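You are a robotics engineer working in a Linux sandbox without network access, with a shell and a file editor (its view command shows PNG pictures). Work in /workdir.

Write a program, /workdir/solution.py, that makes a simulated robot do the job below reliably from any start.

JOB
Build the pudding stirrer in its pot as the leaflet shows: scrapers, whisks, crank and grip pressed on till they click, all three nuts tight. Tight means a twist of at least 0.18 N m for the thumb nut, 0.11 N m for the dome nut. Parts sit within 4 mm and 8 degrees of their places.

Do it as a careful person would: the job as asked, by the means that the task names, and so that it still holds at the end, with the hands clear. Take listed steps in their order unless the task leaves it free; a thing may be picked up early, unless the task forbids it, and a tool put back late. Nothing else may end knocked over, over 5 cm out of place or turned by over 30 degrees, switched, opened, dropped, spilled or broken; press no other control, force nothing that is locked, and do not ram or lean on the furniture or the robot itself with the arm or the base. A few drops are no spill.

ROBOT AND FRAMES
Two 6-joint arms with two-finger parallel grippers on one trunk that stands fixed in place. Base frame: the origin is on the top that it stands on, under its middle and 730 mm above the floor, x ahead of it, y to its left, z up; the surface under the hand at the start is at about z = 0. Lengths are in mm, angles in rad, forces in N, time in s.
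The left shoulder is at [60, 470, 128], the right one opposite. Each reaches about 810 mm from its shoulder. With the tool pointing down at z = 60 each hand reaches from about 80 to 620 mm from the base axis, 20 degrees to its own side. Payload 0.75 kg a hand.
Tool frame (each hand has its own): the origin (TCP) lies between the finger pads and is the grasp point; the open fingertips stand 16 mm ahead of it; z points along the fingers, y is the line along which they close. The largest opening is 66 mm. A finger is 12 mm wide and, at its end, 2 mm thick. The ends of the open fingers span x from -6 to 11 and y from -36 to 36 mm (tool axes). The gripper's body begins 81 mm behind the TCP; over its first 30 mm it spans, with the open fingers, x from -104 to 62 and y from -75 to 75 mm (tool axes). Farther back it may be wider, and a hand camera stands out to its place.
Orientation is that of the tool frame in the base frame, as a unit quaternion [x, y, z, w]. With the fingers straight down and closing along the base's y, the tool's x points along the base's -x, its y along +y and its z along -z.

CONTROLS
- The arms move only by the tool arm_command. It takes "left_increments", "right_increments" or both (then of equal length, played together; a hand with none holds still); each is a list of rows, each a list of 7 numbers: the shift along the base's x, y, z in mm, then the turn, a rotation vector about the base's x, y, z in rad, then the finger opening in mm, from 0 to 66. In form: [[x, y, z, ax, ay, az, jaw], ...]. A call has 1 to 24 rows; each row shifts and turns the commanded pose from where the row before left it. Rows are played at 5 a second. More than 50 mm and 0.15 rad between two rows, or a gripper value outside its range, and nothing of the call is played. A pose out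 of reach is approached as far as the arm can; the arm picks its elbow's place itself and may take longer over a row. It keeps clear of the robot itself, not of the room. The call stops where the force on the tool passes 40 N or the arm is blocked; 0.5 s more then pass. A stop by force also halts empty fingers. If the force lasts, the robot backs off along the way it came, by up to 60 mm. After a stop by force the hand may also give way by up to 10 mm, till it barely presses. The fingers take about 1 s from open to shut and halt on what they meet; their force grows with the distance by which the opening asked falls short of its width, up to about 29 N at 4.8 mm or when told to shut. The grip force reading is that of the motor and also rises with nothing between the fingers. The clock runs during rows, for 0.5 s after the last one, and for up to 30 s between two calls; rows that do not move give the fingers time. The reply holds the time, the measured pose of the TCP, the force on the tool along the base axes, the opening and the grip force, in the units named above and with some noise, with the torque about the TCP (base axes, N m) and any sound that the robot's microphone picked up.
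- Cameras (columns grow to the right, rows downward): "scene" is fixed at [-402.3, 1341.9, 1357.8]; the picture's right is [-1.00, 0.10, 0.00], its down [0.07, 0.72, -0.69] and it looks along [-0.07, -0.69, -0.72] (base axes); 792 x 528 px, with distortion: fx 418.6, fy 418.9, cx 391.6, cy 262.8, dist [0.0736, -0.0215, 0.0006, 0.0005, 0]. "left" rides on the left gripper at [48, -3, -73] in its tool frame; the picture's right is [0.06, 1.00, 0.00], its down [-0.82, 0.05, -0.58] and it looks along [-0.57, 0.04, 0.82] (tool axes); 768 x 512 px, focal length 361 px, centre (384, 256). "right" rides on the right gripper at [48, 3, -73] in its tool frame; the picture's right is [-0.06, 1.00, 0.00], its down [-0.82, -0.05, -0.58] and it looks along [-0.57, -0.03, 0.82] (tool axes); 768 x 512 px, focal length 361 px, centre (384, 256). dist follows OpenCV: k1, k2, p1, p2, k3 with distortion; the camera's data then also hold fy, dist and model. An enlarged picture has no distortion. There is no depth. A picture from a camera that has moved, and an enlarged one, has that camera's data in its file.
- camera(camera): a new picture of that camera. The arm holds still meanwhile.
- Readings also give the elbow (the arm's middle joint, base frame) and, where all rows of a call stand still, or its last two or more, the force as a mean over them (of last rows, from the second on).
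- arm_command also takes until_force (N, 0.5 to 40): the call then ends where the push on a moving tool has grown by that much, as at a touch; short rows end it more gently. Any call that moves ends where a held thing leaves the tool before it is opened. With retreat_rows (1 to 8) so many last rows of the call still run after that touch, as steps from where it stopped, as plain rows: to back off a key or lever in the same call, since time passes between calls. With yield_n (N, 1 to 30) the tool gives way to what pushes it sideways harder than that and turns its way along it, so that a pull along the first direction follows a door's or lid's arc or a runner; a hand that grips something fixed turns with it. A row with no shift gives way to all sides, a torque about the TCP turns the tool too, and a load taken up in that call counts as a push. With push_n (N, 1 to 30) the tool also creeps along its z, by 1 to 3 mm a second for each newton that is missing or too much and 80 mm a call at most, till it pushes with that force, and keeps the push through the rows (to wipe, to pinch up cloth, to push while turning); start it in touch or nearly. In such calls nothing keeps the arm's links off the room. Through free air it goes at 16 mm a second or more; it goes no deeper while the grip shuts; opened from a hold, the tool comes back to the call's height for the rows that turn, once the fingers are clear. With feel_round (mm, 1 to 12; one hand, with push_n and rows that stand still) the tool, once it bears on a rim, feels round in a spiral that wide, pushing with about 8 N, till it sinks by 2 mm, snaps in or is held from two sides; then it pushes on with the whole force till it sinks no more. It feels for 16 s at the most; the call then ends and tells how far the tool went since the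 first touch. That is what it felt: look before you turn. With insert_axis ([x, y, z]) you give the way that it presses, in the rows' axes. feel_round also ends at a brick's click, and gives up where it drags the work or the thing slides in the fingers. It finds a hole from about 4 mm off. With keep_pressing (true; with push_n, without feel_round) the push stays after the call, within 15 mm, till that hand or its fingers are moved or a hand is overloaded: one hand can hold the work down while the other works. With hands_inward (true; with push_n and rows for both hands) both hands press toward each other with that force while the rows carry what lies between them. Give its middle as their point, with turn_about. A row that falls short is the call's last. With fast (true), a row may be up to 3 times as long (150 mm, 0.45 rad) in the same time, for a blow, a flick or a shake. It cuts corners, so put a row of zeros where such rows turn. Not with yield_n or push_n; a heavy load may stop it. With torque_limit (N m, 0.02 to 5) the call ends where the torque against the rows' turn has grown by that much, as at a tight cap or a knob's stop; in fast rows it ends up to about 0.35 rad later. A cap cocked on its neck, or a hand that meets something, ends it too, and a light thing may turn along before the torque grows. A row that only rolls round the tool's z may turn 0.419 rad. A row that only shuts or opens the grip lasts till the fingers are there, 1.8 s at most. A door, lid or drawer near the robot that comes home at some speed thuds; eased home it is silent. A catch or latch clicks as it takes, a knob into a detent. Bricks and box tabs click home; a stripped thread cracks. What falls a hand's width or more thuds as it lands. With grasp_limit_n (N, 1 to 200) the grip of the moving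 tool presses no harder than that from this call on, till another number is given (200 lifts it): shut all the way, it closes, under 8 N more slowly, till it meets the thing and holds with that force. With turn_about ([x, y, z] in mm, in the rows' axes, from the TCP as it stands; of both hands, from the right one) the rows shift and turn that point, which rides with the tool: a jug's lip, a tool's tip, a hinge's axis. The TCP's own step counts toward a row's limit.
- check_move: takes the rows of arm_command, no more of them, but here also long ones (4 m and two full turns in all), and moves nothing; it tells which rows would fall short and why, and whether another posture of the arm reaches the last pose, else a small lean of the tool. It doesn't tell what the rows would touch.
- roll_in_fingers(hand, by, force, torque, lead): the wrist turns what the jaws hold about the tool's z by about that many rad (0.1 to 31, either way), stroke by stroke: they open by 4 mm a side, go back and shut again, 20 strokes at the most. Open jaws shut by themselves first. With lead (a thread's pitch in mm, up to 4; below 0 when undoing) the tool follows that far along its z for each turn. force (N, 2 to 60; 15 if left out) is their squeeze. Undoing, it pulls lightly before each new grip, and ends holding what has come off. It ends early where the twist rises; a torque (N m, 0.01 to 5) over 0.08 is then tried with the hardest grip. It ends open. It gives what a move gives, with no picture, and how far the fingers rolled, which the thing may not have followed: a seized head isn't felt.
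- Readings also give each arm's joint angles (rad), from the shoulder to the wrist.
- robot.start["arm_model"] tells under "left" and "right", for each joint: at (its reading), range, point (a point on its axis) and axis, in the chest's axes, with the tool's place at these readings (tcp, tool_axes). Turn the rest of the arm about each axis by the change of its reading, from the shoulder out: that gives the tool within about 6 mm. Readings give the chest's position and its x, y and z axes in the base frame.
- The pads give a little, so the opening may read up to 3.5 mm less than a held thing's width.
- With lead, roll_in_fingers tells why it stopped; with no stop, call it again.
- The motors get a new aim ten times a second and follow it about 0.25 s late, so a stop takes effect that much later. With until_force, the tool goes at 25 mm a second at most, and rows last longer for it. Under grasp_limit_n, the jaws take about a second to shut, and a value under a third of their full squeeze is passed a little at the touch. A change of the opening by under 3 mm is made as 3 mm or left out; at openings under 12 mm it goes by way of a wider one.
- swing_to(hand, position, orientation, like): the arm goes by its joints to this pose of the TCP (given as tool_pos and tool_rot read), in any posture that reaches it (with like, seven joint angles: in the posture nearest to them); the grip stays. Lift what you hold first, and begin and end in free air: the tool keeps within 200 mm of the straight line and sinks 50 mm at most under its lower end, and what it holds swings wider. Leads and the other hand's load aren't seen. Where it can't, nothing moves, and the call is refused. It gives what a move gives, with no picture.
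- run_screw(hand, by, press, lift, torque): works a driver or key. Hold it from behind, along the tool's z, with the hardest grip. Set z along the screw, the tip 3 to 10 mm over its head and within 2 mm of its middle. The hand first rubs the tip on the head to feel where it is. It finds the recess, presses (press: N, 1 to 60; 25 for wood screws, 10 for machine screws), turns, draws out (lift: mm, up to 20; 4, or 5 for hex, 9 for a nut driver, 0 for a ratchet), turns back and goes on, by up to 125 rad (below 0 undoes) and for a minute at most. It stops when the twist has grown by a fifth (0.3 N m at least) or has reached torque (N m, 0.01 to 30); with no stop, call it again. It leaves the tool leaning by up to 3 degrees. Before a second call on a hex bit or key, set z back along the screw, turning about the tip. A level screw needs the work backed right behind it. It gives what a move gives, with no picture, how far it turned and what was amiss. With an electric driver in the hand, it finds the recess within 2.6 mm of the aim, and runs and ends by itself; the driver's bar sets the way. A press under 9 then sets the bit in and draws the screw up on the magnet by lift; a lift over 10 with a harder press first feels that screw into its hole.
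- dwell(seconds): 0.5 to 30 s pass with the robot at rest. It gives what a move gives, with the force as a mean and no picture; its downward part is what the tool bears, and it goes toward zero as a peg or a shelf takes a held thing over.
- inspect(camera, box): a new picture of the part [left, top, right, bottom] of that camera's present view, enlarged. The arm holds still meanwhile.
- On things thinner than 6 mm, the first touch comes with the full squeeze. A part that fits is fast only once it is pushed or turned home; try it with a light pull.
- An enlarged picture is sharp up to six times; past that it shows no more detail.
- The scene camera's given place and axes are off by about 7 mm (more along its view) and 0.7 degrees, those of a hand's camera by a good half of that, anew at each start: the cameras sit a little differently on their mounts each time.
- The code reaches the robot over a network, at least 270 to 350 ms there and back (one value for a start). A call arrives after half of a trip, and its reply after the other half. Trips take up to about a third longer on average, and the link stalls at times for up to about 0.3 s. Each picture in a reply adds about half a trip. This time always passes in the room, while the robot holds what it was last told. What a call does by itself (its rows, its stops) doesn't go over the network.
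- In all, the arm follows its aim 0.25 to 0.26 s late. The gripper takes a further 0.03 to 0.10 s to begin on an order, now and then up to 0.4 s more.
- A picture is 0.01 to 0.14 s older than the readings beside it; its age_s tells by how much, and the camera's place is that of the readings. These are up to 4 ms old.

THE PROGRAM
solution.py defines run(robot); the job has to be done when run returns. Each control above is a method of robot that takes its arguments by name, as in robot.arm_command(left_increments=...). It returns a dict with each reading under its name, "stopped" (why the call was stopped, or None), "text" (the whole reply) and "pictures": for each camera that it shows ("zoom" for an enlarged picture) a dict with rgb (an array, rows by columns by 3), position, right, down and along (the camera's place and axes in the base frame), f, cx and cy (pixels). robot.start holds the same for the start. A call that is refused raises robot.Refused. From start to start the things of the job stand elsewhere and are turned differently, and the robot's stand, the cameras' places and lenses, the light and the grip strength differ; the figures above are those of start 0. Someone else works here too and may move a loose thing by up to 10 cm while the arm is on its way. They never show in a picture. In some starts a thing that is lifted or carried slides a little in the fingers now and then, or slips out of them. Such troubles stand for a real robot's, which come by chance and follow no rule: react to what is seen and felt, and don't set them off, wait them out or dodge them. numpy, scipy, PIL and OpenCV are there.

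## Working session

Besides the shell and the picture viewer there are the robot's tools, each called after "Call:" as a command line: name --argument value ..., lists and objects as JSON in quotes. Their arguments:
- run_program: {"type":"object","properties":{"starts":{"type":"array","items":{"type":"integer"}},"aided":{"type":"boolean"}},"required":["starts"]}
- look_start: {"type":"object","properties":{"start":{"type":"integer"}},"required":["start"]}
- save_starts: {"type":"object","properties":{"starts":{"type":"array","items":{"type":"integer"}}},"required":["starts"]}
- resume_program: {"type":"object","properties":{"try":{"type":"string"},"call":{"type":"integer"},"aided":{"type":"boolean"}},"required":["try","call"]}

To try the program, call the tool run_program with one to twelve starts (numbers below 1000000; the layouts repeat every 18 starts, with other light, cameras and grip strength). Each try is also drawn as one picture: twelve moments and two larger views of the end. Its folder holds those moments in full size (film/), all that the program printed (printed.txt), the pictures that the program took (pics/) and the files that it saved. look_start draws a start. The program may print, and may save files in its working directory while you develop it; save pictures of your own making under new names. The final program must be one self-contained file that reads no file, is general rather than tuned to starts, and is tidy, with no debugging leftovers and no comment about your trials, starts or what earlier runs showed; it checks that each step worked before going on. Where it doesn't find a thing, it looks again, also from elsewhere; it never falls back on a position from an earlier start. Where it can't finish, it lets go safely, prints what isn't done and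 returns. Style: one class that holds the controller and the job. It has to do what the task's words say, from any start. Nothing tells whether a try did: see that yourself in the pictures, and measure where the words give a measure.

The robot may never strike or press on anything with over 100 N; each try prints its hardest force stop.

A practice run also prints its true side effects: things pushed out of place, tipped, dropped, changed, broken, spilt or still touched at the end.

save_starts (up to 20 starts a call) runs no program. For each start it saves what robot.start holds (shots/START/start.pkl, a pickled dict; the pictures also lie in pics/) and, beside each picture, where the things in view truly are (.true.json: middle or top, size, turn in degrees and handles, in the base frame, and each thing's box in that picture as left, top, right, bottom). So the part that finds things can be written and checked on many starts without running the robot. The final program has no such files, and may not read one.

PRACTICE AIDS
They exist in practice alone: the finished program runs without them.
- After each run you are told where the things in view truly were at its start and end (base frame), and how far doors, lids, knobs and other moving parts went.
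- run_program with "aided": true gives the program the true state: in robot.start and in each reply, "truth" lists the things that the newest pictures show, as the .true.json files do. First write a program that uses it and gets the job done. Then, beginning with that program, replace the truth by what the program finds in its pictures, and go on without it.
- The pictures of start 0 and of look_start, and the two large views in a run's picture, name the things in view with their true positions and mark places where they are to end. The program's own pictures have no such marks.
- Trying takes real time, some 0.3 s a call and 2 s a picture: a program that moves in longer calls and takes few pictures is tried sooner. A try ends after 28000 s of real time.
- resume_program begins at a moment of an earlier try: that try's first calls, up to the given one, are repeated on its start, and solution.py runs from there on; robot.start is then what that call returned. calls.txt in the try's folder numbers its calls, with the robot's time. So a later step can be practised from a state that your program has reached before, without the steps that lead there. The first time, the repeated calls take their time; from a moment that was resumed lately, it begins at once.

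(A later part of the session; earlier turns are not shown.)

```bash
cd /workdir && wc -l src/* && cat src/90_job.py
```

```text
   183 src/00_geometry.py
   147 src/10_calibration.py
   109 src/20_shapes.py
   177 src/25_parts.py
   100 src/30_fitting.py
   292 src/35_finding.py
   272 src/50_controller.py
   137 src/55_travel.py
   104 src/60_measuring.py
   118 src/62_finding.py
   281 src/65_handling.py
   288 src/70_assembly.py
   156 src/90_job.py
  2364 total

    # ------------------------------------------------------------ the pot

    def pot_track(self, pot, goal):
        """The room that the pot takes on its way to a goal; there, its handles also bar what is under them."""
        way = goal - pot.place[:3, 3]
        return [(POT_ROOM if k < 5 else POT_SHADOW, pose(k / 5 * way) @ pot.place) for k in range(6)]

    def in_the_way(self, pot, goal):
        """The loose parts that the pot would touch on its way to a goal, or leave no room to take."""
        track = self.pot_track(pot, goal)
        return [part for part in self.parts if part is not pot and part.kind not in ("paddle", "bridge") and (
            clearance(BULKS[part.kind], part.place, track, 10) < 10
            or clearance(BULKS[part.kind], part.place, track[-1:], 32) < 32)]

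    def plan_pot(self, pot):
        """The spot to draw the pot to, so that both hands can work over it."""
        found = []
        for x, y in product(range(175, 311, 15), range(-70, 71, 10)):
            cost = -x / 80
            for hand, arm in self.arms.items():
                yaw = heading((x, y) - arm.base[:2, 3])
                cost += self.effort(hand, tool_pose((x, y, 195), yaw))
                cost += min(self.effort(hand, tool_pose((x, y - TANG * arm.side, 135), yaw)), 4) * (hand == "right") / 2
            found.append((cost, np.array([x, y, pot.place[2, 3]])))
        best = (np.inf, None)
        for cost, goal in sorted(found, key=lambda item: item[0]):
            if cost < best[0] and all(clearance(POT_ROOM, place, self.grounds[1:] + self.fixtures, 8) >= 8
                                      for _, place in self.pot_track(pot, goal)):
                best = min(best, (cost + 1.2 * len(self.in_the_way(pot, goal)), goal), key=lambda item: item[0])
        if best[1] is None:
            raise Trouble("there is no spot for the pot within reach of both hands")
        return best[1]

    def drag(self, hand, goal):
        """Draw what the hand holds over the table. The soft arm trails, so it is led on in parts and then eased."""
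        self.move(hand, goal, step=6)
        led = np.zeros(2)
        for _ in range(4):
            behind = (goal - self.tool(hand))[:2, 3]
            if norm(behind) > 6:
                self.move(hand, shift(*0.5 * behind) @ self.tool(hand), step=4)
                led += 0.5 * behind
        self.move(hand, shift(*-0.8 * (led + (goal - self.tool(hand))[:2, 3])) @ self.tool(hand), step=6)

    def draw_pot(self, pot, goal):
        """Pinch the pot's wall and slide it over the table to a goal."""
        for near in (14, 16, 22, 30):
            self.locate(pot)
            way = (goal - pot.place[:3, 3]) * (1, 1, 0)
            if norm(way) < near:
                return
            for part in self.in_the_way(pot, goal):
                self.put_aside(part, self.pot_track(pot, goal))
            options, ahead = [], heading(way) if norm(way) > 40 else np.pi
            for hand, (extra, along), end, lean in product(HANDS, ((0, ahead), (3, ahead + np.pi)), ENDS, PITCHES):
                wall = pot.place[:3, 3] + 83 * level(along) + 67 * Z
                tool = tool_pose(wall, along + end * np.pi / 2, lean) @ pose(-PAD)
                options.append((extra + self.effort(hand, tool, tool @ shift(z=-45), pose(way) @ tool), hand, tool))
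            best = self.easiest(options, 30, self.obstacles(pot))
            if best is None:
                raise Trouble("no hand can draw the pot")
            _, hand, tool = best
            self.park(OTHER[hand])
            self.arms[hand].jaw = 30
            self.arrive(hand, pot, tool @ shift(z=-45))
            self.close_in(hand, tool)
            start = self.tool(hand)
            self.drag(hand, pose(way) @ tool)
            self.put(pot, shift(*(self.tool(hand) - start)[:2, 3]) @ pot.place)
            self.let_go(hand, 26)
        raise Trouble("the pot does not follow the hand")

    # ------------------------------------------------------------ the job

    def the(self, kind):
        return next(part for part in self.parts if part.kind == kind)

    def insist(self, step, *arguments):
        """Do a step; after trouble, draw back and do it again. Every other time, its part is taken up anew."""
        for attempt in range(ATTEMPTS):
            self.mishaps = min(attempt, 3)
            try:
                return step(*arguments)
            except (Trouble, self.robot.Refused) as trouble:
                self.note(trouble)
                self.draw_back(keep=() if attempt % 2 else arguments[:1])
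        raise Trouble("it went wrong too often")

    def install(self, part, job):
        """Put a part on its seat, unless it is there already, and make it fast."""
        if not part.base:
            self.put_on(part, job)
        if job.fasten:
            job.fasten(part)
        part.done = True

    def fit(self, kind, base, seats, method, fasten=None, guide=None, loose=2.0):
        """Fit a part of some kind, the uppermost or handiest, to a free one of the seats on a base.

        The guide shows where that is; loose is how far over its seat the part may rest till it is made fast.
        """
        middle = BODIES[kind].middle
        taken = [apply(part.seat, middle) for part in self.parts if part.kind == kind and part.done]
        seats = [seat for seat in seats if all(norm(apply(seat, middle) - spot) > 25 for spot in taken)]
        spare = [part for part in self.parts if part.kind == kind and not part.done]
        job = SimpleNamespace(base=base, seats=seats, method=method, fasten=fasten, guide=guide or base, loose=loose)
        self.insist(self.install, min(spare, key=lambda part: self.choose_grasp(part)[0] - part.place[2, 3]), job)

    def steps(self):
        """The steps of the job in the leaflet's order, each with its name."""
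        pot, paddle, bridge, crank, grip = map(self.the, ("pot", "paddle", "bridge", "crank", "grip"))
        tangs = turned("scraper", [shift(TANG * end, 0, 5) for end in ENDS])
        pins = turned("whisk", [shift(0, PIN * end, 5) for end in ENDS])
        studs = turned("thumb nut", [shift(STUD * end, 0, RIM + 12) for end in ENDS])
        halves = [turn(angle * Z) @ shift(0, 1, 74.5) for angle in (0, np.pi)]
        yield "pot", lambda: self.insist(self.draw_pot, pot, self.plan_pot(pot))
        yield "paddle", lambda: self.fit("paddle", pot, [shift(z=4.5)], self.stand_in_pot, loose=3.0)
        for _ in ENDS:
            yield "scraper", lambda: self.fit("scraper", paddle, tangs, self.clip_on, self.press_home, loose=14.0)
        for _ in ENDS:
            yield "whisk", lambda: self.fit("whisk", paddle, pins, self.clip_on, self.press_home, loose=11.0)
        yield "bridge", lambda: self.fit("bridge", pot, turned("bridge", [shift(z=RIM)]), self.slide_on)
        yield "bush", lambda: (self.insist(self.locate, paddle),
                               self.fit("bush", bridge, turned("bush", [shift(z=1)]), self.centre_shaft, guide=pot))
        for _ in ENDS:
            yield "thumb nut", lambda: self.fit("thumb nut", pot, studs, self.thread_on, self.tighten_thumb_nut,
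                                                loose=10.0)
        yield "lid", lambda: (self.insist(self.locate, pot), self.insist(self.locate, paddle),
                              self.fit("lid", pot, halves, self.lay_on_rim))
        yield "lid", lambda: self.fit("lid", pot, halves, self.lay_on_rim)
        yield "crank", lambda: self.fit("crank", paddle, [shift(z=97.2)], lambda *at: self.slide_on(*at, 4.5),
                                        self.press_home, pot, 5.0)
        yield "dome nut", lambda: self.fit("dome nut", crank, turned("dome nut", [shift(z=HUB)]), self.thread_on,
                                           self.tighten_dome_nut, loose=12.0)
        yield "grip", lambda: self.fit("grip", crank, turned("grip", [shift(CRANK_PIN, 0, 7.8)]), self.clip_on,
                                       self.press_home, loose=16.0)
        yield "crank's turn", lambda: self.insist(self.square_crank, pot, crank, grip)

    def build(self):
        """Do the whole job. Where a step cannot be finished, let go and tell what is left."""
        left = [("everything", None)]
        try:
            self.survey(self.calibrate())
            left = list(self.steps())
            while left:
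                left[0][1]()
                self.note(f"{left.pop(0)[0]}: done")
        except Exception as trouble:
            self.note(trouble)
        self.draw_back()
        self.note("not done: " + ", ".join(name for name, _ in left) if left else "the stirrer is built")


def run(robot):
    StirrerBuilder(robot).build()
```

```bash
cd /workdir && cat src/70_assembly.py
```

```text
    # ------------------------------------------------------------ putting parts on

    def way_down(self, hand):
        """Straight down, in the axes in which the robot takes its orders."""
        arm = self.arms[hand]
        motion = np.linalg.solve(jacobian(arm.side, arm.joints + arm.offset), np.r_[-Z @ arm.base[:3, :3], 0, 0, 0])
        return unit(jacobian(arm.side, arm.joints)[:3] @ motion)

    def feel_home(self, hand, seat, force):
        """Feel round for the hole, then push; tells how far over its seat the part is then.

        Where the feeling runs out of time, it leaves the command far from the tool, so that is set anew.
        """
        if self.order(hand, [np.zeros(6)] * 6, push_n=force, feel_round=3.0, insert_axis=self.way_down(hand).tolist()):
            arm = self.arms[hand]
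            here = (np.array(self.reply[hand + name]).tolist() for name in ("_tool_pos", "_tool_rot", "_joint angles"))
            self.take_readings(self.robot.swing_to(hand=hand, **dict(zip(("position", "orientation", "like"), here))))
            arm.lead, arm.axis = np.zeros(6), read_tool(arm, arm.joints)[:3, 2]
        return self.gap(hand, seat)

    def push(self, hand):
        """Bear straight down on what the hand touches, harder and harder till it clicks, and ease off again."""
        arm, count = self.arms[hand], 0
        bend = -jacobian(arm.side, arm.joints + arm.offset)[2] / JOINT_STIFFNESS
        row = 2.5 * jacobian(arm.side, arm.joints) @ bend
        while not self.clicked and arm.force[2] < 31 and count < 24:
            self.order(hand, [row] * 2)
            count += 2
        self.order(hand, [-2 * row] * (count // 2))

    def hover(self, hand, job, seat):
        """Carry the held part to just over where it meets its seat, and measure it there."""
        arm = self.arms[hand]
        sizes, above = KINDS[arm.held.kind], seat @ shift(z=KINDS[arm.held.kind].entry + 4)
        self.arrive(hand, job.guide, shift(z=sizes.clear) @ seat @ inverse(arm.hold))
        self.measure_held(hand)
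        if sizes.clear > sizes.entry + 20:
            self.move(hand, shift(z=12) @ above @ inverse(arm.hold), step=8)
        for _ in range(3):
            self.settle(hand, above @ inverse(arm.hold), arm.hold[:3, 3], across=0.6, tries=8)
            if self.measure_held(hand, known=True) < 0.8:
                break

    def slide_on(self, hand, job, seat, loose=2.5):
        """Let the held part down onto its seat; where it catches, feel for the way in."""
        self.hover(hand, job, seat)
        self.slide_down(hand, seat, loose)

    def slide_down(self, hand, seat, loose):
        if self.lower(hand, seat) > loose and self.feel_home(hand, seat, 8) > loose + 1:
            raise Trouble(f"the {self.arms[hand].held.kind} does not go down onto its seat")

    def stand_in_pot(self, hand, job, seat):
        """Let the held paddle down into the pot, and centre it once more just over the bottom."""
        self.hover(hand, job, seat)
        self.lower(hand, shift(z=18) @ seat, 0.0)
        self.measure_held(hand, known=True)
        hold = self.arms[hand].hold
        self.settle(hand, shift(z=4) @ seat @ inverse(hold), hold[:3, 3], across=0.6)
        self.lower(hand, seat)

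    def clip_on(self, hand, job, seat):
        """Push the held part onto its peg, where it should click."""
        arm = self.arms[hand]
        entered = KINDS[arm.held.kind].entry - 8
        self.hover(hand, job, seat)
        if self.lower(hand, seat) > entered:
            self.feel_home(hand, seat, 25)
        if not self.clicked:
            if self.gap(hand, seat) > entered or norm((self.tool(hand) @ arm.hold - seat)[:2, 3]) > 5:
                raise Trouble(f"the {arm.held.kind} has missed its peg")
            self.push(hand)

    def thread_on(self, hand, job, seat):
        """Set the held nut on the start of its thread."""
        self.slide_on(hand, job, seat, KINDS[self.arms[hand].held.kind].entry - 2.5)

    def centre_shaft(self, hand, job, seat):
        """Put the held bush over the shaft where that stands, and draw it to the hole in the bridge."""
        over_shaft = shift(*(apply(self.the("paddle").place, (0, 0, 120)) - seat[:3, 3])[:2]) @ seat
        self.hover(hand, job, over_shaft)
        self.slide_down(hand, shift(z=22) @ over_shaft, 2.5)
        if self.gap(hand, seat) > 12:
            self.settle(hand, shift(z=15) @ seat @ inverse(self.arms[hand].hold), tries=2)
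        self.slide_down(hand, seat, 2.5)

    def lay_on_rim(self, hand, job, seat):
        """Lay the held lid on the pot. Let go of on the bridge's edge, it would tip in, so it is looked at first."""
        self.hover(hand, job, seat)
        if 2.5 < self.lower(hand, seat) < 8:
            self.feel_home(hand, seat, 8)
        self.measure_held(hand, known=True)
        if not self.sits_right(self.arms[hand].held, seat, 4.5):
            raise Trouble("the lid does not go down onto the rim")

    def sits_right(self, part, seat, loose):
        """Whether a part is on a seat, or at most so far over it, by the poses last measured."""
        off = inverse(seat) @ part.place
        twist = abs(heading(off[:3, 0])) if KINDS[part.kind].symmetry else 0.0
        return (norm(off[:2, 3]) < 3.6 and -1 - loose < off[2, 3] < loose and twist < 0.12
                and angle_between(off[:3, 2], Z) < (0.07 if loose < 4 else 0.2))

    def check_seat(self, part, job, seat):
        """See that a part sits on its seat; where it seems not to, its base may have been moved along with it."""
        aim, found = job.base.place @ seat, self.measure(part)
        if found and norm((part.place - aim)[:2, 3]) < 1.5 and self.sits_right(part, aim, job.loose):
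            return
        self.locate(job.guide)
        before, aim = aim, job.base.place @ seat
        if not found:
            part.place = shift(*(aim - before)[:2, 3]) @ part.place
        if not found or not self.sits_right(part, aim, job.loose):
            self.locate(part)
            if not self.sits_right(part, aim, job.loose):
                raise Trouble(f"the {part.kind} does not sit right")

    def put_on(self, part, job):
        """Fetch a part, put it on a seat and see that it sits there."""
        self.locate(job.guide)
        hand, seat = self.fetch(part, job)
        self.clicked = False
        job.method(hand, job, job.base.place @ seat)
        self.let_go(hand)
        if self.clicked:
            part.place = job.base.place @ seat
        else:
            self.check_seat(part, job, seat)
        part.base, part.seat = job.base, seat
        self.put(part, part.place)

    def press_home(self, part):
        """Press a part down with the fingertips till it clicks, unless it has done so."""
        if self.clicked:
            return
        self.locate(part)
        height, opening = (HUB, 15.0) if part.kind == "crank" else (BODIES[part.kind].high[2], 2.0)
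        top = apply(part.place, (0, 0, height))
        hand, tool = self.easiest_of([tool_pose(top, yaw, lean) @ pose(-TIP) for yaw in YAWS for lean in (0, 0.15)],
                                     opening, self.obstacles(part))
        self.park(OTHER[hand])
        self.arms[hand].jaw = opening
        self.arrive(hand, part, tool @ shift(z=-45))
        self.move(hand, shift(z=16) @ tool, step=12)
        self.settle(hand, shift(z=4) @ tool, TIP, across=0.7, tries=8)
        self.move(hand, shift(z=-3) @ tool, step=2, until_force=6)
        self.push(hand)
        self.let_go(hand, 0)
        if not self.clicked:
            raise Trouble(f"the {part.kind} has not clicked")

    # ------------------------------------------------------------ nuts

    def twist(self, hand):
        """The torque that the wrist turns a nut on with, its own friction included."""
        return -self.arms[hand].axis @ self.reply[hand + "_ft_torque"]

    def roll(self, hand, angle, step=0.14, sink=0.0, **options):
        """Turn the wrist alone, clockwise from above, while the hand sinks; tells whether nothing stopped it."""
        count = int(abs(angle) / step) + 1
        row = np.r_[sink * self.way_down(hand), angle * self.arms[hand].axis] / count
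        return self.order(hand, [row] * count, **options)

    def wind(self, hand, wound):
        """Turn the free wrist to an angle. A wobble on the way shows how far the commanded axis was mistaken."""
        arm = self.arms[hand]
        angle = arm.side * arm.joints[5] - wound
        for part in [angle / 2] * 2 if abs(angle) > 4 else [angle]:
            before, rolled = read_tool(arm, arm.joints)[:3, 2], turn(part * arm.axis)[:3, :3]
            self.roll(hand, part, 0.35, fast=True)
            if abs(part) > 1.5:
                wobble = read_tool(arm, arm.joints)[:3, 2] - before
                arm.axis = unit(arm.axis + rolled @ np.linalg.lstsq(rolled - np.eye(3), wobble, rcond=0.1)[0])

    def regrip(self, hand, nut, wound, aside=0.0):
        """Open the fingers round a nut, wind the wrist back, see where the nut is and take it."""
        arm, body = self.arms[hand], BODIES[nut.kind]
        self.set_jaw(hand, KINDS[nut.kind].width + 14)
        if (self.tool(hand) - nut.place)[2, 3] < TIP[2] + 2:
            self.move(hand, shift(z=4) @ self.tool(hand))
        self.wind(hand, wound)
        view = self.close_up(hand, body, nut.place)
        place, score = fit_shape(body, pose(nut.place[:3, 3]), [view], self.neighbours(nut), 3.0, THREADED)
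        if score < LIKELY:
            raise Trouble(f"the {nut.kind} is not where it should be")
        self.put(nut, place)
        tool = self.tool(hand)
        upright = swing(tool[:3, 2], -Z) @ pose(rotation=tool[:3, :3])
        goal = pose(place[:3, 3]) @ upright @ shift(-aside, 0, -NUT_DEPTH)
        if norm((goal - tool)[:3, 3]) > 1.8 or norm(rotation_between(tool, goal)) > 0.025:
            self.settle(hand, goal, PAD, 0.8, 0.8, 4)
            self.slacken(hand)
        self.set_jaw(hand, 0.0)
        if abs(arm.width + PAD_GIVE - KINDS[nut.kind].width) > 4:
            raise Trouble(f"the fingers have not got hold of the {nut.kind}")

    def pull_tight(self, hand, nut, torque):
        """Turn a nut on in small steps; tells whether it has taken this torque beyond the wrist's friction."""
        self.regrip(hand, nut, 2.0, 4.0)
        twists = [0.0, 0.0]
        while (len(twists) < 32 and min(twists[-2:]) < 1.65 * torque + WRIST_FRICTION
               and self.roll(hand, 0.03, torque_limit=0.3)):
            twists.append(self.twist(hand))
        return sorted(twists)[-2] > torque + WRIST_FRICTION

    def tighten(self, hand, nut, seat, torque):
        """Run a nut down its thread, stroke by stroke, and pull it tight.

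        Till the thread has caught, the nut would rise with the hand, so that bears down a little.
        """
        arm = self.arms[hand]
        tool = tool_pose(nut.place[:3, 3] + NUT_DEPTH * Z, heading((nut.place - arm.base)[:3, 3]))
        arm.jaw = KINDS[nut.kind].width + 14
        self.travel(hand, shift(z=40) @ tool, alone=False)
        self.move(hand, shift(z=25) @ tool, step=12)
        self.slacken(hand)
        self.wind(hand, -2.7)
        for stroke in range(24):
            self.regrip(hand, nut, 2.7)
            gap, height = (nut.place - nut.base.place @ seat)[2, 3], self.tool(hand)[2, 3]
            if stroke == 0 and gap > 4:
                self.roll(hand, 0.0, sink=2.0)
            stopped = not self.roll(hand, 5.4, 0.14 if gap > 2.5 else 0.06, 0.9, torque_limit=0.1)
            risen = self.tool(hand)[2, 3] - height
            if risen > 1.2 and gap > 4:
                self.move(hand, shift(z=-risen - 1) @ self.tool(hand), step=1, until_force=8)
                self.slacken(hand)
            if gap < 2.5 and (stopped or gap < 0) and self.pull_tight(hand, nut, torque):
                return self.let_go(hand, 14)
        raise Trouble(f"the {nut.kind} does not get tight")

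    def tighten_thumb_nut(self, nut):
        self.locate(nut.base)
        self.locate(nut)
        hand = min(HANDS, key=lambda each: self.distance(each, nut.place[:3, 3]))
        self.park(OTHER[hand])
        self.tighten(hand, nut, shift(z=RIM + 12), THUMB_NUT_TWIST)

    def tighten_dome_nut(self, nut):
        """The shaft would turn with the nut, so one hand holds the crank's pin meanwhile."""
        crank, options = nut.base, []
        self.locate(crank)
        self.locate(nut)
        pin, over_nut = apply(crank.place, (CRANK_PIN, 0, 25)), tool_pose(nut.place[:3, 3] + (NUT_DEPTH - 7) * Z, 0)
        for hand, yaw, lean in product(HANDS, YAWS, (1.0, 1.2, 1.4)):
            tool = tool_pose(pin, yaw, lean) @ pose(-PAD)
            turning = tool_pose(over_nut[:3, 3], heading((over_nut - self.arms[OTHER[hand]].base)[:3, 3]))
            options.append((self.effort(hand, tool, tool @ shift(z=-45))
                            + self.effort(OTHER[hand], turning, shift(z=40) @ turning), hand, tool))
        best = self.easiest(options, 26, self.obstacles(crank) + self.supports + [(ROLLING_HAND, over_nut)])
        if best is None:
            raise Trouble("no hand can hold the crank")
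        _, hand, tool = best
        self.park(OTHER[hand])
        self.arms[hand].jaw = 26
        self.arrive(hand, crank, tool @ shift(z=-45))
        self.close_in(hand, tool)
        if not 4 < self.arms[hand].width < 10:
            raise Trouble("the fingers have not got hold of the crank's pin")
        self.tighten(OTHER[hand], nut, shift(z=HUB), DOME_NUT_TWIST)
        self.let_go(hand, 18)
        self.park(hand)

    def square_crank(self, pot, crank, grip):
        """Turn the crank by its grip till it lies along the bridge."""
        for _ in range(6):
            self.locate(pot)
            self.locate(crank)
            error = wrap(heading(pot.place[:3, 0]) - heading(crank.place[:3, 0]))
            if abs(error) < 0.05:
                return
            error = np.clip(error + 0.01 * np.sign(error), -0.7, 0.7)
            tools = [grip.place @ grasp for pitch in PITCHES[:3] for grasp in holds("grip", "top", pitch)]
            hand, tool = self.easiest_of(tools, 45, self.obstacles(grip, crank))
            arc = [about(crank.place[:3, 3], turn(share * error * Z)) for share in np.arange(1, 7) / 6]
            self.park(OTHER[hand])
            self.arms[hand].jaw = 45
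            self.arrive(hand, crank, tool @ shift(z=-45))
            self.close_in(hand, tool)
            tool = self.tool(hand)
            self.move(hand, *[motion @ tool for motion in arc], step=4, rest=2)
            for _ in range(3):
                if norm((arc[-1] @ tool - self.tool(hand))[:2, 3]) > 1:
                    self.move(hand, arc[-1] @ tool, step=2, rest=2)
            before, after = (heading(apply(each, PAD) - crank.place[:3, 3]) for each in (tool, self.tool(hand)))
            self.put(crank, crank.place @ turn((after - before) * Z))
            self.let_go(hand, 16)
        raise Trouble("the crank does not lie along the bridge")
```

```bash
cd /workdir && cat src/50_controller.py && cat dev/tools.py dev/trace.py dev/show.py
```

```text
# ---------------------------------------------------------------- the controller and the job

ATTEMPTS = 8
THUMB_NUT_TWIST, DOME_NUT_TWIST = 0.18, 0.11


class Trouble(Exception):
    """A step did not work out."""


@dataclass(eq=False)
class Part:
    """A part as it was last seen; once it is put on, it has a base and a seat on that."""
    kind: str
    place: np.ndarray
    base: object = None
    seat: np.ndarray = None
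    done: bool = False


class StirrerBuilder:
    """Drives the robot and builds the stirrer."""

    def __init__(self, robot):
        self.robot = robot
        self.arms = {}
        for hand, side in zip(HANDS, (1, -1)):
            shoulder = pose(np.add(robot.start["arm_model"][hand]["point"][1], robot.start["chest position"]))
            self.arms[hand] = SimpleNamespace(side=side, shoulder=shoulder, base=shoulder, offset=np.zeros(6),
                                              bias=np.zeros(6), lead=np.zeros(6), axis=-Z, jaw=OPEN, held=None,
                                              parked=False)
        self.parts, self.grounds, self.fixtures, self.stands, self.failed_grasps = [], [], [], [], []
        self.random, self.clicked, self.mishaps = np.random.default_rng(0), False, 0
        self.take_readings(robot.start)
        for hand, arm in self.arms.items():
            arm.given_mount = inverse(read_tool(arm, arm.joints)) @ self.camera_pose(robot.start["pictures"][hand])
            arm.mount = arm.given_mount

    def note(self, text):
        print(f"{self.reply['clock']:6.0f} s  {text}")

    # ------------------------------------------------------------ readings and pictures

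    def take_readings(self, reply):
        """Keep a reply; the coarse joint angles are sharpened with the finer tool position."""
        self.reply = reply
        self.clicked |= any(line.startswith("heard") and ("snap" in line or "click" in line)
                            for line in reply["text"].splitlines())
        for hand, arm in self.arms.items():
            joints = np.delete(reply[hand + "_joint angles"], 2)
            tool = read_tool(arm, joints)
            told = pose(reply[hand + "_tool_pos"], Rotation.from_quat(reply[hand + "_tool_rot"]).as_matrix())
            weight = np.r_[[1 / 0.1] * 3, [1 / 0.001] * 3]
            gap = np.r_[told[:3, 3] - tool[:3, 3], rotation_between(tool, told)]
            system = np.vstack([jacobian(arm.side, joints) * weight[:, None], np.eye(6) / 0.0006])
            arm.joints = joints + np.linalg.lstsq(system, np.r_[gap * weight, np.zeros(6)], rcond=None)[0]
            arm.width = reply[hand + "_width"]
            arm.force = np.array(reply[hand + "_wrist_force"], float)

    def tool(self, hand):
        return true_tool(self.arms[hand], self.arms[hand].joints)

    @staticmethod
    def camera_pose(picture):
        left, _, right = np.linalg.svd(np.c_[picture["right"], picture["down"], picture["along"]])
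        return pose(picture["position"], left @ right)

    def photograph(self, hand, box=None):
        """A picture of a hand's camera, or an enlarged part of it, with its calibrated pose."""
        if box is None:
            picture = self.robot.camera(camera=hand)["pictures"][hand]
        else:
            picture = self.robot.inspect(camera=hand, box=[int(edge) for edge in box])["pictures"]["zoom"]
        arm, told = self.arms[hand], self.camera_pose(picture)
        tool = true_tool(arm, told_joints(arm, told, arm.joints))
        return SimpleNamespace(hand=hand, rgb=picture["rgb"], f=picture["f"], told=told, read=arm.joints, tool=tool,
                               centre=np.array([picture["cx"], picture["cy"]]) - 0.5, pose=tool @ arm.mount,
                               fingers=[(fingers(round(each.width)), tool if each is arm else self.tool(name))
                                        for name, each in self.arms.items()])

    # ------------------------------------------------------------ motion

    def distance(self, hand, point):
        """How far a point is from an arm's foot, seen from above."""
        return norm(point[:2] - self.arms[hand].base[:2, 3])

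    def reaches(self, hand, *tools):
        return all(joints_for(self.arms[hand], tool) is not None for tool in tools)

    def permits(self, hand, tool):
        """Whether the robot, which keeps its hands well off its own body, would let a hand go to a pose."""
        arm = self.arms[hand]
        goal = pose(4 * unit((arm.base - tool)[:3, 3] * (1, 1, 0))) @ read_tool(arm, self.posture(hand, tool))
        stops = [read_tool(arm, arm.joints + arm.lead), shift(z=80) @ goal, goal]
        rows = [np.r_[(end - start)[:3, 3], rotation_between(start, end), OPEN].tolist()
                for start, end in zip(stops, stops[1:])]
        return "no clear posture" not in self.robot.check_move(**{hand + "_increments": rows})["text"]

    def posture(self, hand, tool):
        joints = joints_for(self.arms[hand], tool)
        if joints is None:
            raise Trouble(f"the {hand} hand cannot reach {np.round(tool[:3, 3])}")
        return joints

    def straight_path(self, hand, goal, step, start=None):
        """Joint angles along a straight line to a tool pose, one set for each row."""
        arm, end = self.arms[hand], self.posture(hand, goal)
        start = arm.joints if start is None else start
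        origin = true_tool(arm, start)[:3, 3]
        count = int(np.ceil(max(norm(goal[:3, 3] - origin) / step, np.abs(end - start).max() / 0.12, 0.01)))
        path = []
        for share in np.arange(1, count + 1) / count:
            swung = start + share * (end - start)
            between = pose(origin + share * (goal[:3, 3] - origin), true_tool(arm, swung)[:3, :3])
            joints = solve_chain(arm.side, inverse(arm.base) @ between)
            path.append(swung if joints is None else swung + wrap(joints - arm.offset - swung))
        return path

    def order(self, hand, rows, **options):
        """Send rows to an arm, keep track of the axis that they command, and notice a knock or a lost part."""
        arm = self.arms[hand]
        for first in range(0, len(rows), 24):
            batch = [[*np.array(row, float).tolist(), float(arm.jaw)] for row in rows[first:first + 24]]
            self.take_readings(self.robot.arm_command(**{hand + "_increments": batch}, **options))
            stopped, read = self.reply["stopped"] or "", read_tool(arm, arm.joints)[:3, 2]
            last = re.search(r"row (\d+)", stopped)
            for row in batch[:int(last[1]) - 1] if last else batch:
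                arm.axis = apply(turn(row[3:6]), arm.axis)
            if "measured one" in stopped or angle_between(arm.axis, read) > 0.08:
                arm.axis = read
            if stopped:
                arm.lead = np.zeros(6)
            if arm.held and (arm.width < 3 or "left the tool" in stopped):
                part, arm.held = arm.held, None
                part.place = self.tool(hand) @ arm.hold
                part.place = shift(z=-afloat(part.kind, part.place, self.supports)) @ part.place
                raise Trouble(f"the {part.kind} has slipped out of the fingers")
            if stopped and not options:
                raise Trouble(stopped)
            if stopped:
                return False
        return True

    def play(self, hand, path, rest=0, relax=False, **options):
        """Run a joint path. Each joint's command leads by its friction band, so that it follows at once."""
        arm = self.arms[hand]
        lead, run, arm.parked = arm.lead, np.zeros(6), False
        last, command, rows = arm.joints, read_tool(arm, arm.joints + lead), []
        aims = []
        for joints in path:
            run = np.where(run * (joints - last) >= 0, run, 0) + joints - last
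            lead = np.where(np.abs(run) > 0.0012, np.sign(run) * FRICTION_BAND, lead)
            aims.append(joints + lead)
            last = joints
        if relax:
            lead = lead * PITCH_JOINTS
            aims.append(last + lead)
        for aim in (read_tool(arm, joints) for joints in aims):
            row = np.r_[aim[:3, 3] - command[:3, 3], rotation_between(command, aim)]
            pieces = int(max(norm(row[:3]) / 49.5, norm(row[3:]) / 0.148)) + 1
            rows += [row / pieces] * pieces
            command = aim
        if self.order(hand, rows + [np.zeros(6)] * rest, **options):
            slack = np.clip(lead + last - arm.joints, -FRICTION_BAND, FRICTION_BAND)
            arm.lead = np.where(np.abs(run) > 0.006, lead, slack)

    def move(self, hand, *goals, step=45.0, rest=0, **options):
        """Move along straight lines through tool poses."""
        path = []
        for goal in goals:
            path += self.straight_path(hand, goal, step, path[-1] if path else None)
        self.play(hand, path, rest, **options)

    def settle(self, hand, goal, point=(0, 0, 0), across=0.35, height=1.0, tries=6):
        """Bring a point on the tool to its place; tells how far sideways it is left off.

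        Every try comes down along the same short stroke, so friction does the same each time.
        Where the hand comes to bear on something, it aims a little higher.
        """
        arm, highest = self.arms[hand], goal[2, 3] + 5.5
        for attempt in range(tries):
            end = self.posture(hand, goal)
            self.play(hand, [end - share * STROKE for share in (1, 1, 0.6, 0.25, 0)], relax=True)
            tool = self.tool(hand)
            gap, twist = apply(goal, point) - apply(tool, point), rotation_between(tool, goal)
            if norm(gap[:2]) < across and abs(gap[2]) < height and norm(twist) < 0.015 and arm.force[2] < 10:
                break
            bears = arm.force[2] > (7 if gap[2] < -0.5 else 10)
            arm.lead = arm.lead + (1 if bears else attempt / (attempt + 1)) * (end - arm.joints)
            goal = shift(z=1.5 - min(gap[2], 0)) @ goal if bears else goal
            if goal[2, 3] > highest:
                raise Trouble(f"something is in the way of the {hand} hand")
        return norm(gap[:2])

    def slacken(self, hand):
        """Take the lead off the joints, so that the hand does not creep on when it is shaken."""
        arm = self.arms[hand]
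        self.order(hand, [-jacobian(arm.side, arm.joints) @ arm.lead])
        arm.lead = np.zeros(6)

    def set_jaw(self, hand, opening):
        self.arms[hand].jaw = min(opening, OPEN)
        self.order(hand, [np.zeros(6)])

    # ------------------------------------------------------------ calibration

    def looking_at(self, hand, target, eye, roll=0.0, row=170):
        """The tool pose that puts the camera at eye and shows target in a row of the picture."""
        mount = self.arms[hand].mount
        sight = unit(mount[:3, :3] @ (0, (row - 256) / 361, 1))
        along = unit(np.subtract(target, eye))
        yaw = heading(along)
        lean = np.arccos(-along[2]) - np.arctan2(-sight[0], sight[2])
        rotation = (turn(roll * along) @ tool_pose((0, 0, 0), yaw, lean))[:3, :3]
        return pose(eye - rotation @ mount[:3, 3], rotation)

    def find_leaflet(self):
        """The leaflet's plane, from two pictures taken side by side."""
        for hand, aim in (("left", 0.0), ("right", 0.0), ("left", 250.0), ("right", -250.0)):
            side, views = self.arms[hand].side, []
            for y in (170 * side, 90 * side):
                self.move(hand, self.looking_at(hand, (620, aim, 130), np.array([270, y, 310]), row=130), rest=1)
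                views.append(self.photograph(hand))
            plane = locate_print(*views)
            if plane is not None and 0.2 < -plane[2, 2] < 0.9:
                return hand, plane
            self.park(hand)
        raise Trouble("the leaflet is not to be seen")

    def calibration_poses(self, hand, plane):
        """Reachable poses high over the table that see the leaflet with very different joint angles."""
        arm, random, found = self.arms[hand], self.random, []
        while len(found) < 150:
            eye = random.uniform((150, -60, 230), (430, 380, 420)) * (1, arm.side, 1)
            tool = self.looking_at(hand, plane[:3, 3], eye, random.uniform(-1.5, 1.5), random.uniform(90, 400))
            joints = joints_for(arm, tool)
            if (joints is not None and tool[2, 3] > 210 and tool[0, 3] < 450 and -tool[2, 2] > 0.35
                    and unit(plane[:3, 3] - eye) @ plane[:3, 2] > 0.65 and 0.5 < joints[4] < 2.0):
                found.append((joints, tool))
        chosen = [0]
        spread = np.array([joints for joints, _ in found])
        spread /= spread.std(0)
        while len(chosen) < 12:
            chosen.append(np.argmax(norm(spread[:, None] - spread[chosen]).min(1)))
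        return [tool for _, tool in sorted((found[k] for k in chosen), key=lambda item: item[0][5])]

    def calibrate(self):
        """Measure the errors of the joints' readings and of the cameras' mounts."""
        self.park("right")
        for _ in range(3):
            first, plane = self.find_leaflet()
            views = []
            for hand in (first, OTHER[first]):
                for tool in self.calibration_poses(hand, plane):
                    self.move(hand, tool, rest=2)
                    views.append(self.photograph(hand))
                self.park(hand)
                arm = self.arms[hand]
                arm.bias, arm.given_mount = fit_mount(arm, [view for view in views if view.hand == hand])
            features = [print_features(view, plane) for view in views]
            pairs = {(i, j): match_print(features[i], features[j])
                     for i, j in combinations(range(len(views)), 2) if j - i in (1, 2, 4, 7, 11, 16)}
            pairs = {key: pair for key, pair in pairs.items() if len(pair[0])}
            if len(pairs) >= 40:
                errors, misfit = fit_arms(self.arms, views, pairs, plane)
                self.note(f"calibrated on {len(pairs)} pairs of pictures to {misfit:.2f} px")
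                if misfit < 1.0:
                    for hand, arm in self.arms.items():
                        vars(arm).update(vars(adjusted(arm, errors[hand])))
                    return plane
        raise Trouble("the arms could not be calibrated on the leaflet")

import pickle, glob, numpy as np, cv2, json
from PIL import Image
from scipy.spatial.transform import Rotation as Rot
np.set_printoptions(precision=2,suppress=True,linewidth=180)
def load(run):
    L=[]
    with open(f'{run}/log.pkl','rb') as f:
        while True:
            try: L.append(pickle.load(f))
            except EOFError: break
    files=sorted([x for x in glob.glob(f'{run}/pics/*.png') if not x.split('/')[-1].startswith('000_')],key=lambda x:int(x.split('/')[-1].split('_')[0]))
    pics=[]
    k=max(len(files)-sum(len(l[2]['pictures']) for l in L if l[0]!='start'),0)
    for i,(n,kw,r,tag) in enumerate(L):
        if n=='start': 
            continue
        for c,p in r['pictures'].items():
            p['file']=files[k]; k+=1; p['call']=i; p['tag']=tag; p['r']=r; p['hand']=kw.get('camera'); p['kind']=c
            pics.append(p)
    return L,pics
def rgb(p): return np.array(Image.open(p['file']).convert('RGB'))
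def camT(p):
    R=np.stack([p['right'],p['down'],p['along']],1); U,_,V=np.linalg.svd(R)
    return U@V,np.array(p['position'],float)
def montage(ims,cols,out,size=None):
    ims=[Image.fromarray(m) if isinstance(m,np.ndarray) else m for m in ims]
    if size: ims=[m.resize(size,Image.LANCZOS) for m in ims]
    w,h=ims[0].size
    W=Image.new('RGB',(w*cols,h*((len(ims)+cols-1)//cols)))
    for i,m in enumerate(ims): W.paste(m,((i%cols)*w,(i//cols)*h))
    W.save(out)
from types import SimpleNamespace
def views(run):
    files=sorted([x for x in glob.glob(f'{run}/pics/*.png') if not x.split('/')[-1].startswith('000_')],key=lambda x:int(x.split('/')[-1].split('_')[0]))
    while files and 'scene' in files[-1]: files.pop()
    V=[]
    with open(f'{run}/views.pkl','rb') as f:
        while True:
            try: d=pickle.load(f)
            except EOFError: break
            V.append(View(**d))
    k=max(len(files)-V[-1].index-1,0) if V else 0
    for v in V: v.file=files[v.index+k] if v.index+k<len(files) else None
    return V
class View(SimpleNamespace):
    @property
    def rgb(s):
        if '_rgb' not in vars(s): s._rgb=np.array(Image.open(s.file).convert('RGB'))
        return s._rgb
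def ortho(v,plane,xr,yr,s=4,grid=10,gain=1,gamma=1):
    """picture on a plane (pose; x right, y down), with mm grid"""
    K=np.array([[v.f,0,v.centre[0]],[0,v.f,v.centre[1]],[0,0,1]])
    H=K@(np.linalg.inv(v.pose)@plane)[:3,[0,1,3]]@np.array([[1/s,0,xr[0]],[0,1/s,yr[0]],[0,0,1]])
    im=cv2.warpPerspective(v.rgb,H,(int((xr[1]-xr[0])*s),int((yr[1]-yr[0])*s)),flags=cv2.INTER_CUBIC|cv2.WARP_INVERSE_MAP)
    im=(np.clip(im/255*gain,0,1)**gamma*255).astype(np.uint8); o=im.copy()
    for x in range(int(np.ceil(xr[0]/grid))*grid,int(xr[1]),grid):
        u=int(round((x-xr[0])*s)); cv2.line(o,(u,0),(u,o.shape[0]),(0,255,255) if x else (255,0,0),1); cv2.putText(im,str(x),(u+1,10),0,.33,(255,255,0))
    for y in range(int(np.ceil(yr[0]/grid))*grid,int(yr[1]),grid):
        u=int(round((y-yr[0])*s)); cv2.line(o,(0,u),(o.shape[1],u),(0,255,255) if y else (255,0,0),1); cv2.putText(im,str(y),(1,u-1),0,.33,(255,255,0))
    return cv2.addWeighted(im,.75,o,.25,0)
"""trace.py run ck n0 first last hand: tool poses of calls"""
import sys; sys.path.insert(0,'/workdir/dev')
from off import *
run,ck,n0,a,c,h=sys.argv[1:7]; n0,a,c=int(n0),int(a),int(c)
b,m,L=at(run,ck)
for i in range(a,c+1):
    n,kw,r,_=L[i-n0]
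    if 'left_joint angles' not in r: print(i,n); continue
    b.take_readings(r); T=b.tool(h); rows=np.array(kw.get(h+'_increments',[[0]*7]))
    print(i,len(rows),rows[:,:6].sum(0),rows[-1,6],'| tcp',T[:3,3],'ax',T[:3,2],'j6 %.2f'%b.arms[h].joints[5],'w',b.arms[h].width,'F',b.arms[h].force,'T',r[h+'_ft_torque'],(r['stopped'] or '')[:40])
"""show.py run out cols i j k ...: montage of the program's pictures"""
import sys; sys.path.insert(0,'/workdir/dev')
from tools import *
run,out,cols=sys.argv[1:4]; V={v.index:v for v in views(run)}
ims=[]
for i in map(int,sys.argv[4:]):
    im=V[i].rgb; im=(np.clip(im/max(np.percentile(im,99),60),0,1)**0.7*255).astype(np.uint8); im=cv2.resize(im,(512,341),interpolation=cv2.INTER_AREA); cv2.putText(im,str(i),(5,20),0,.7,(0,255,255),2); ims.append(im)
montage(ims,int(cols),out)
```

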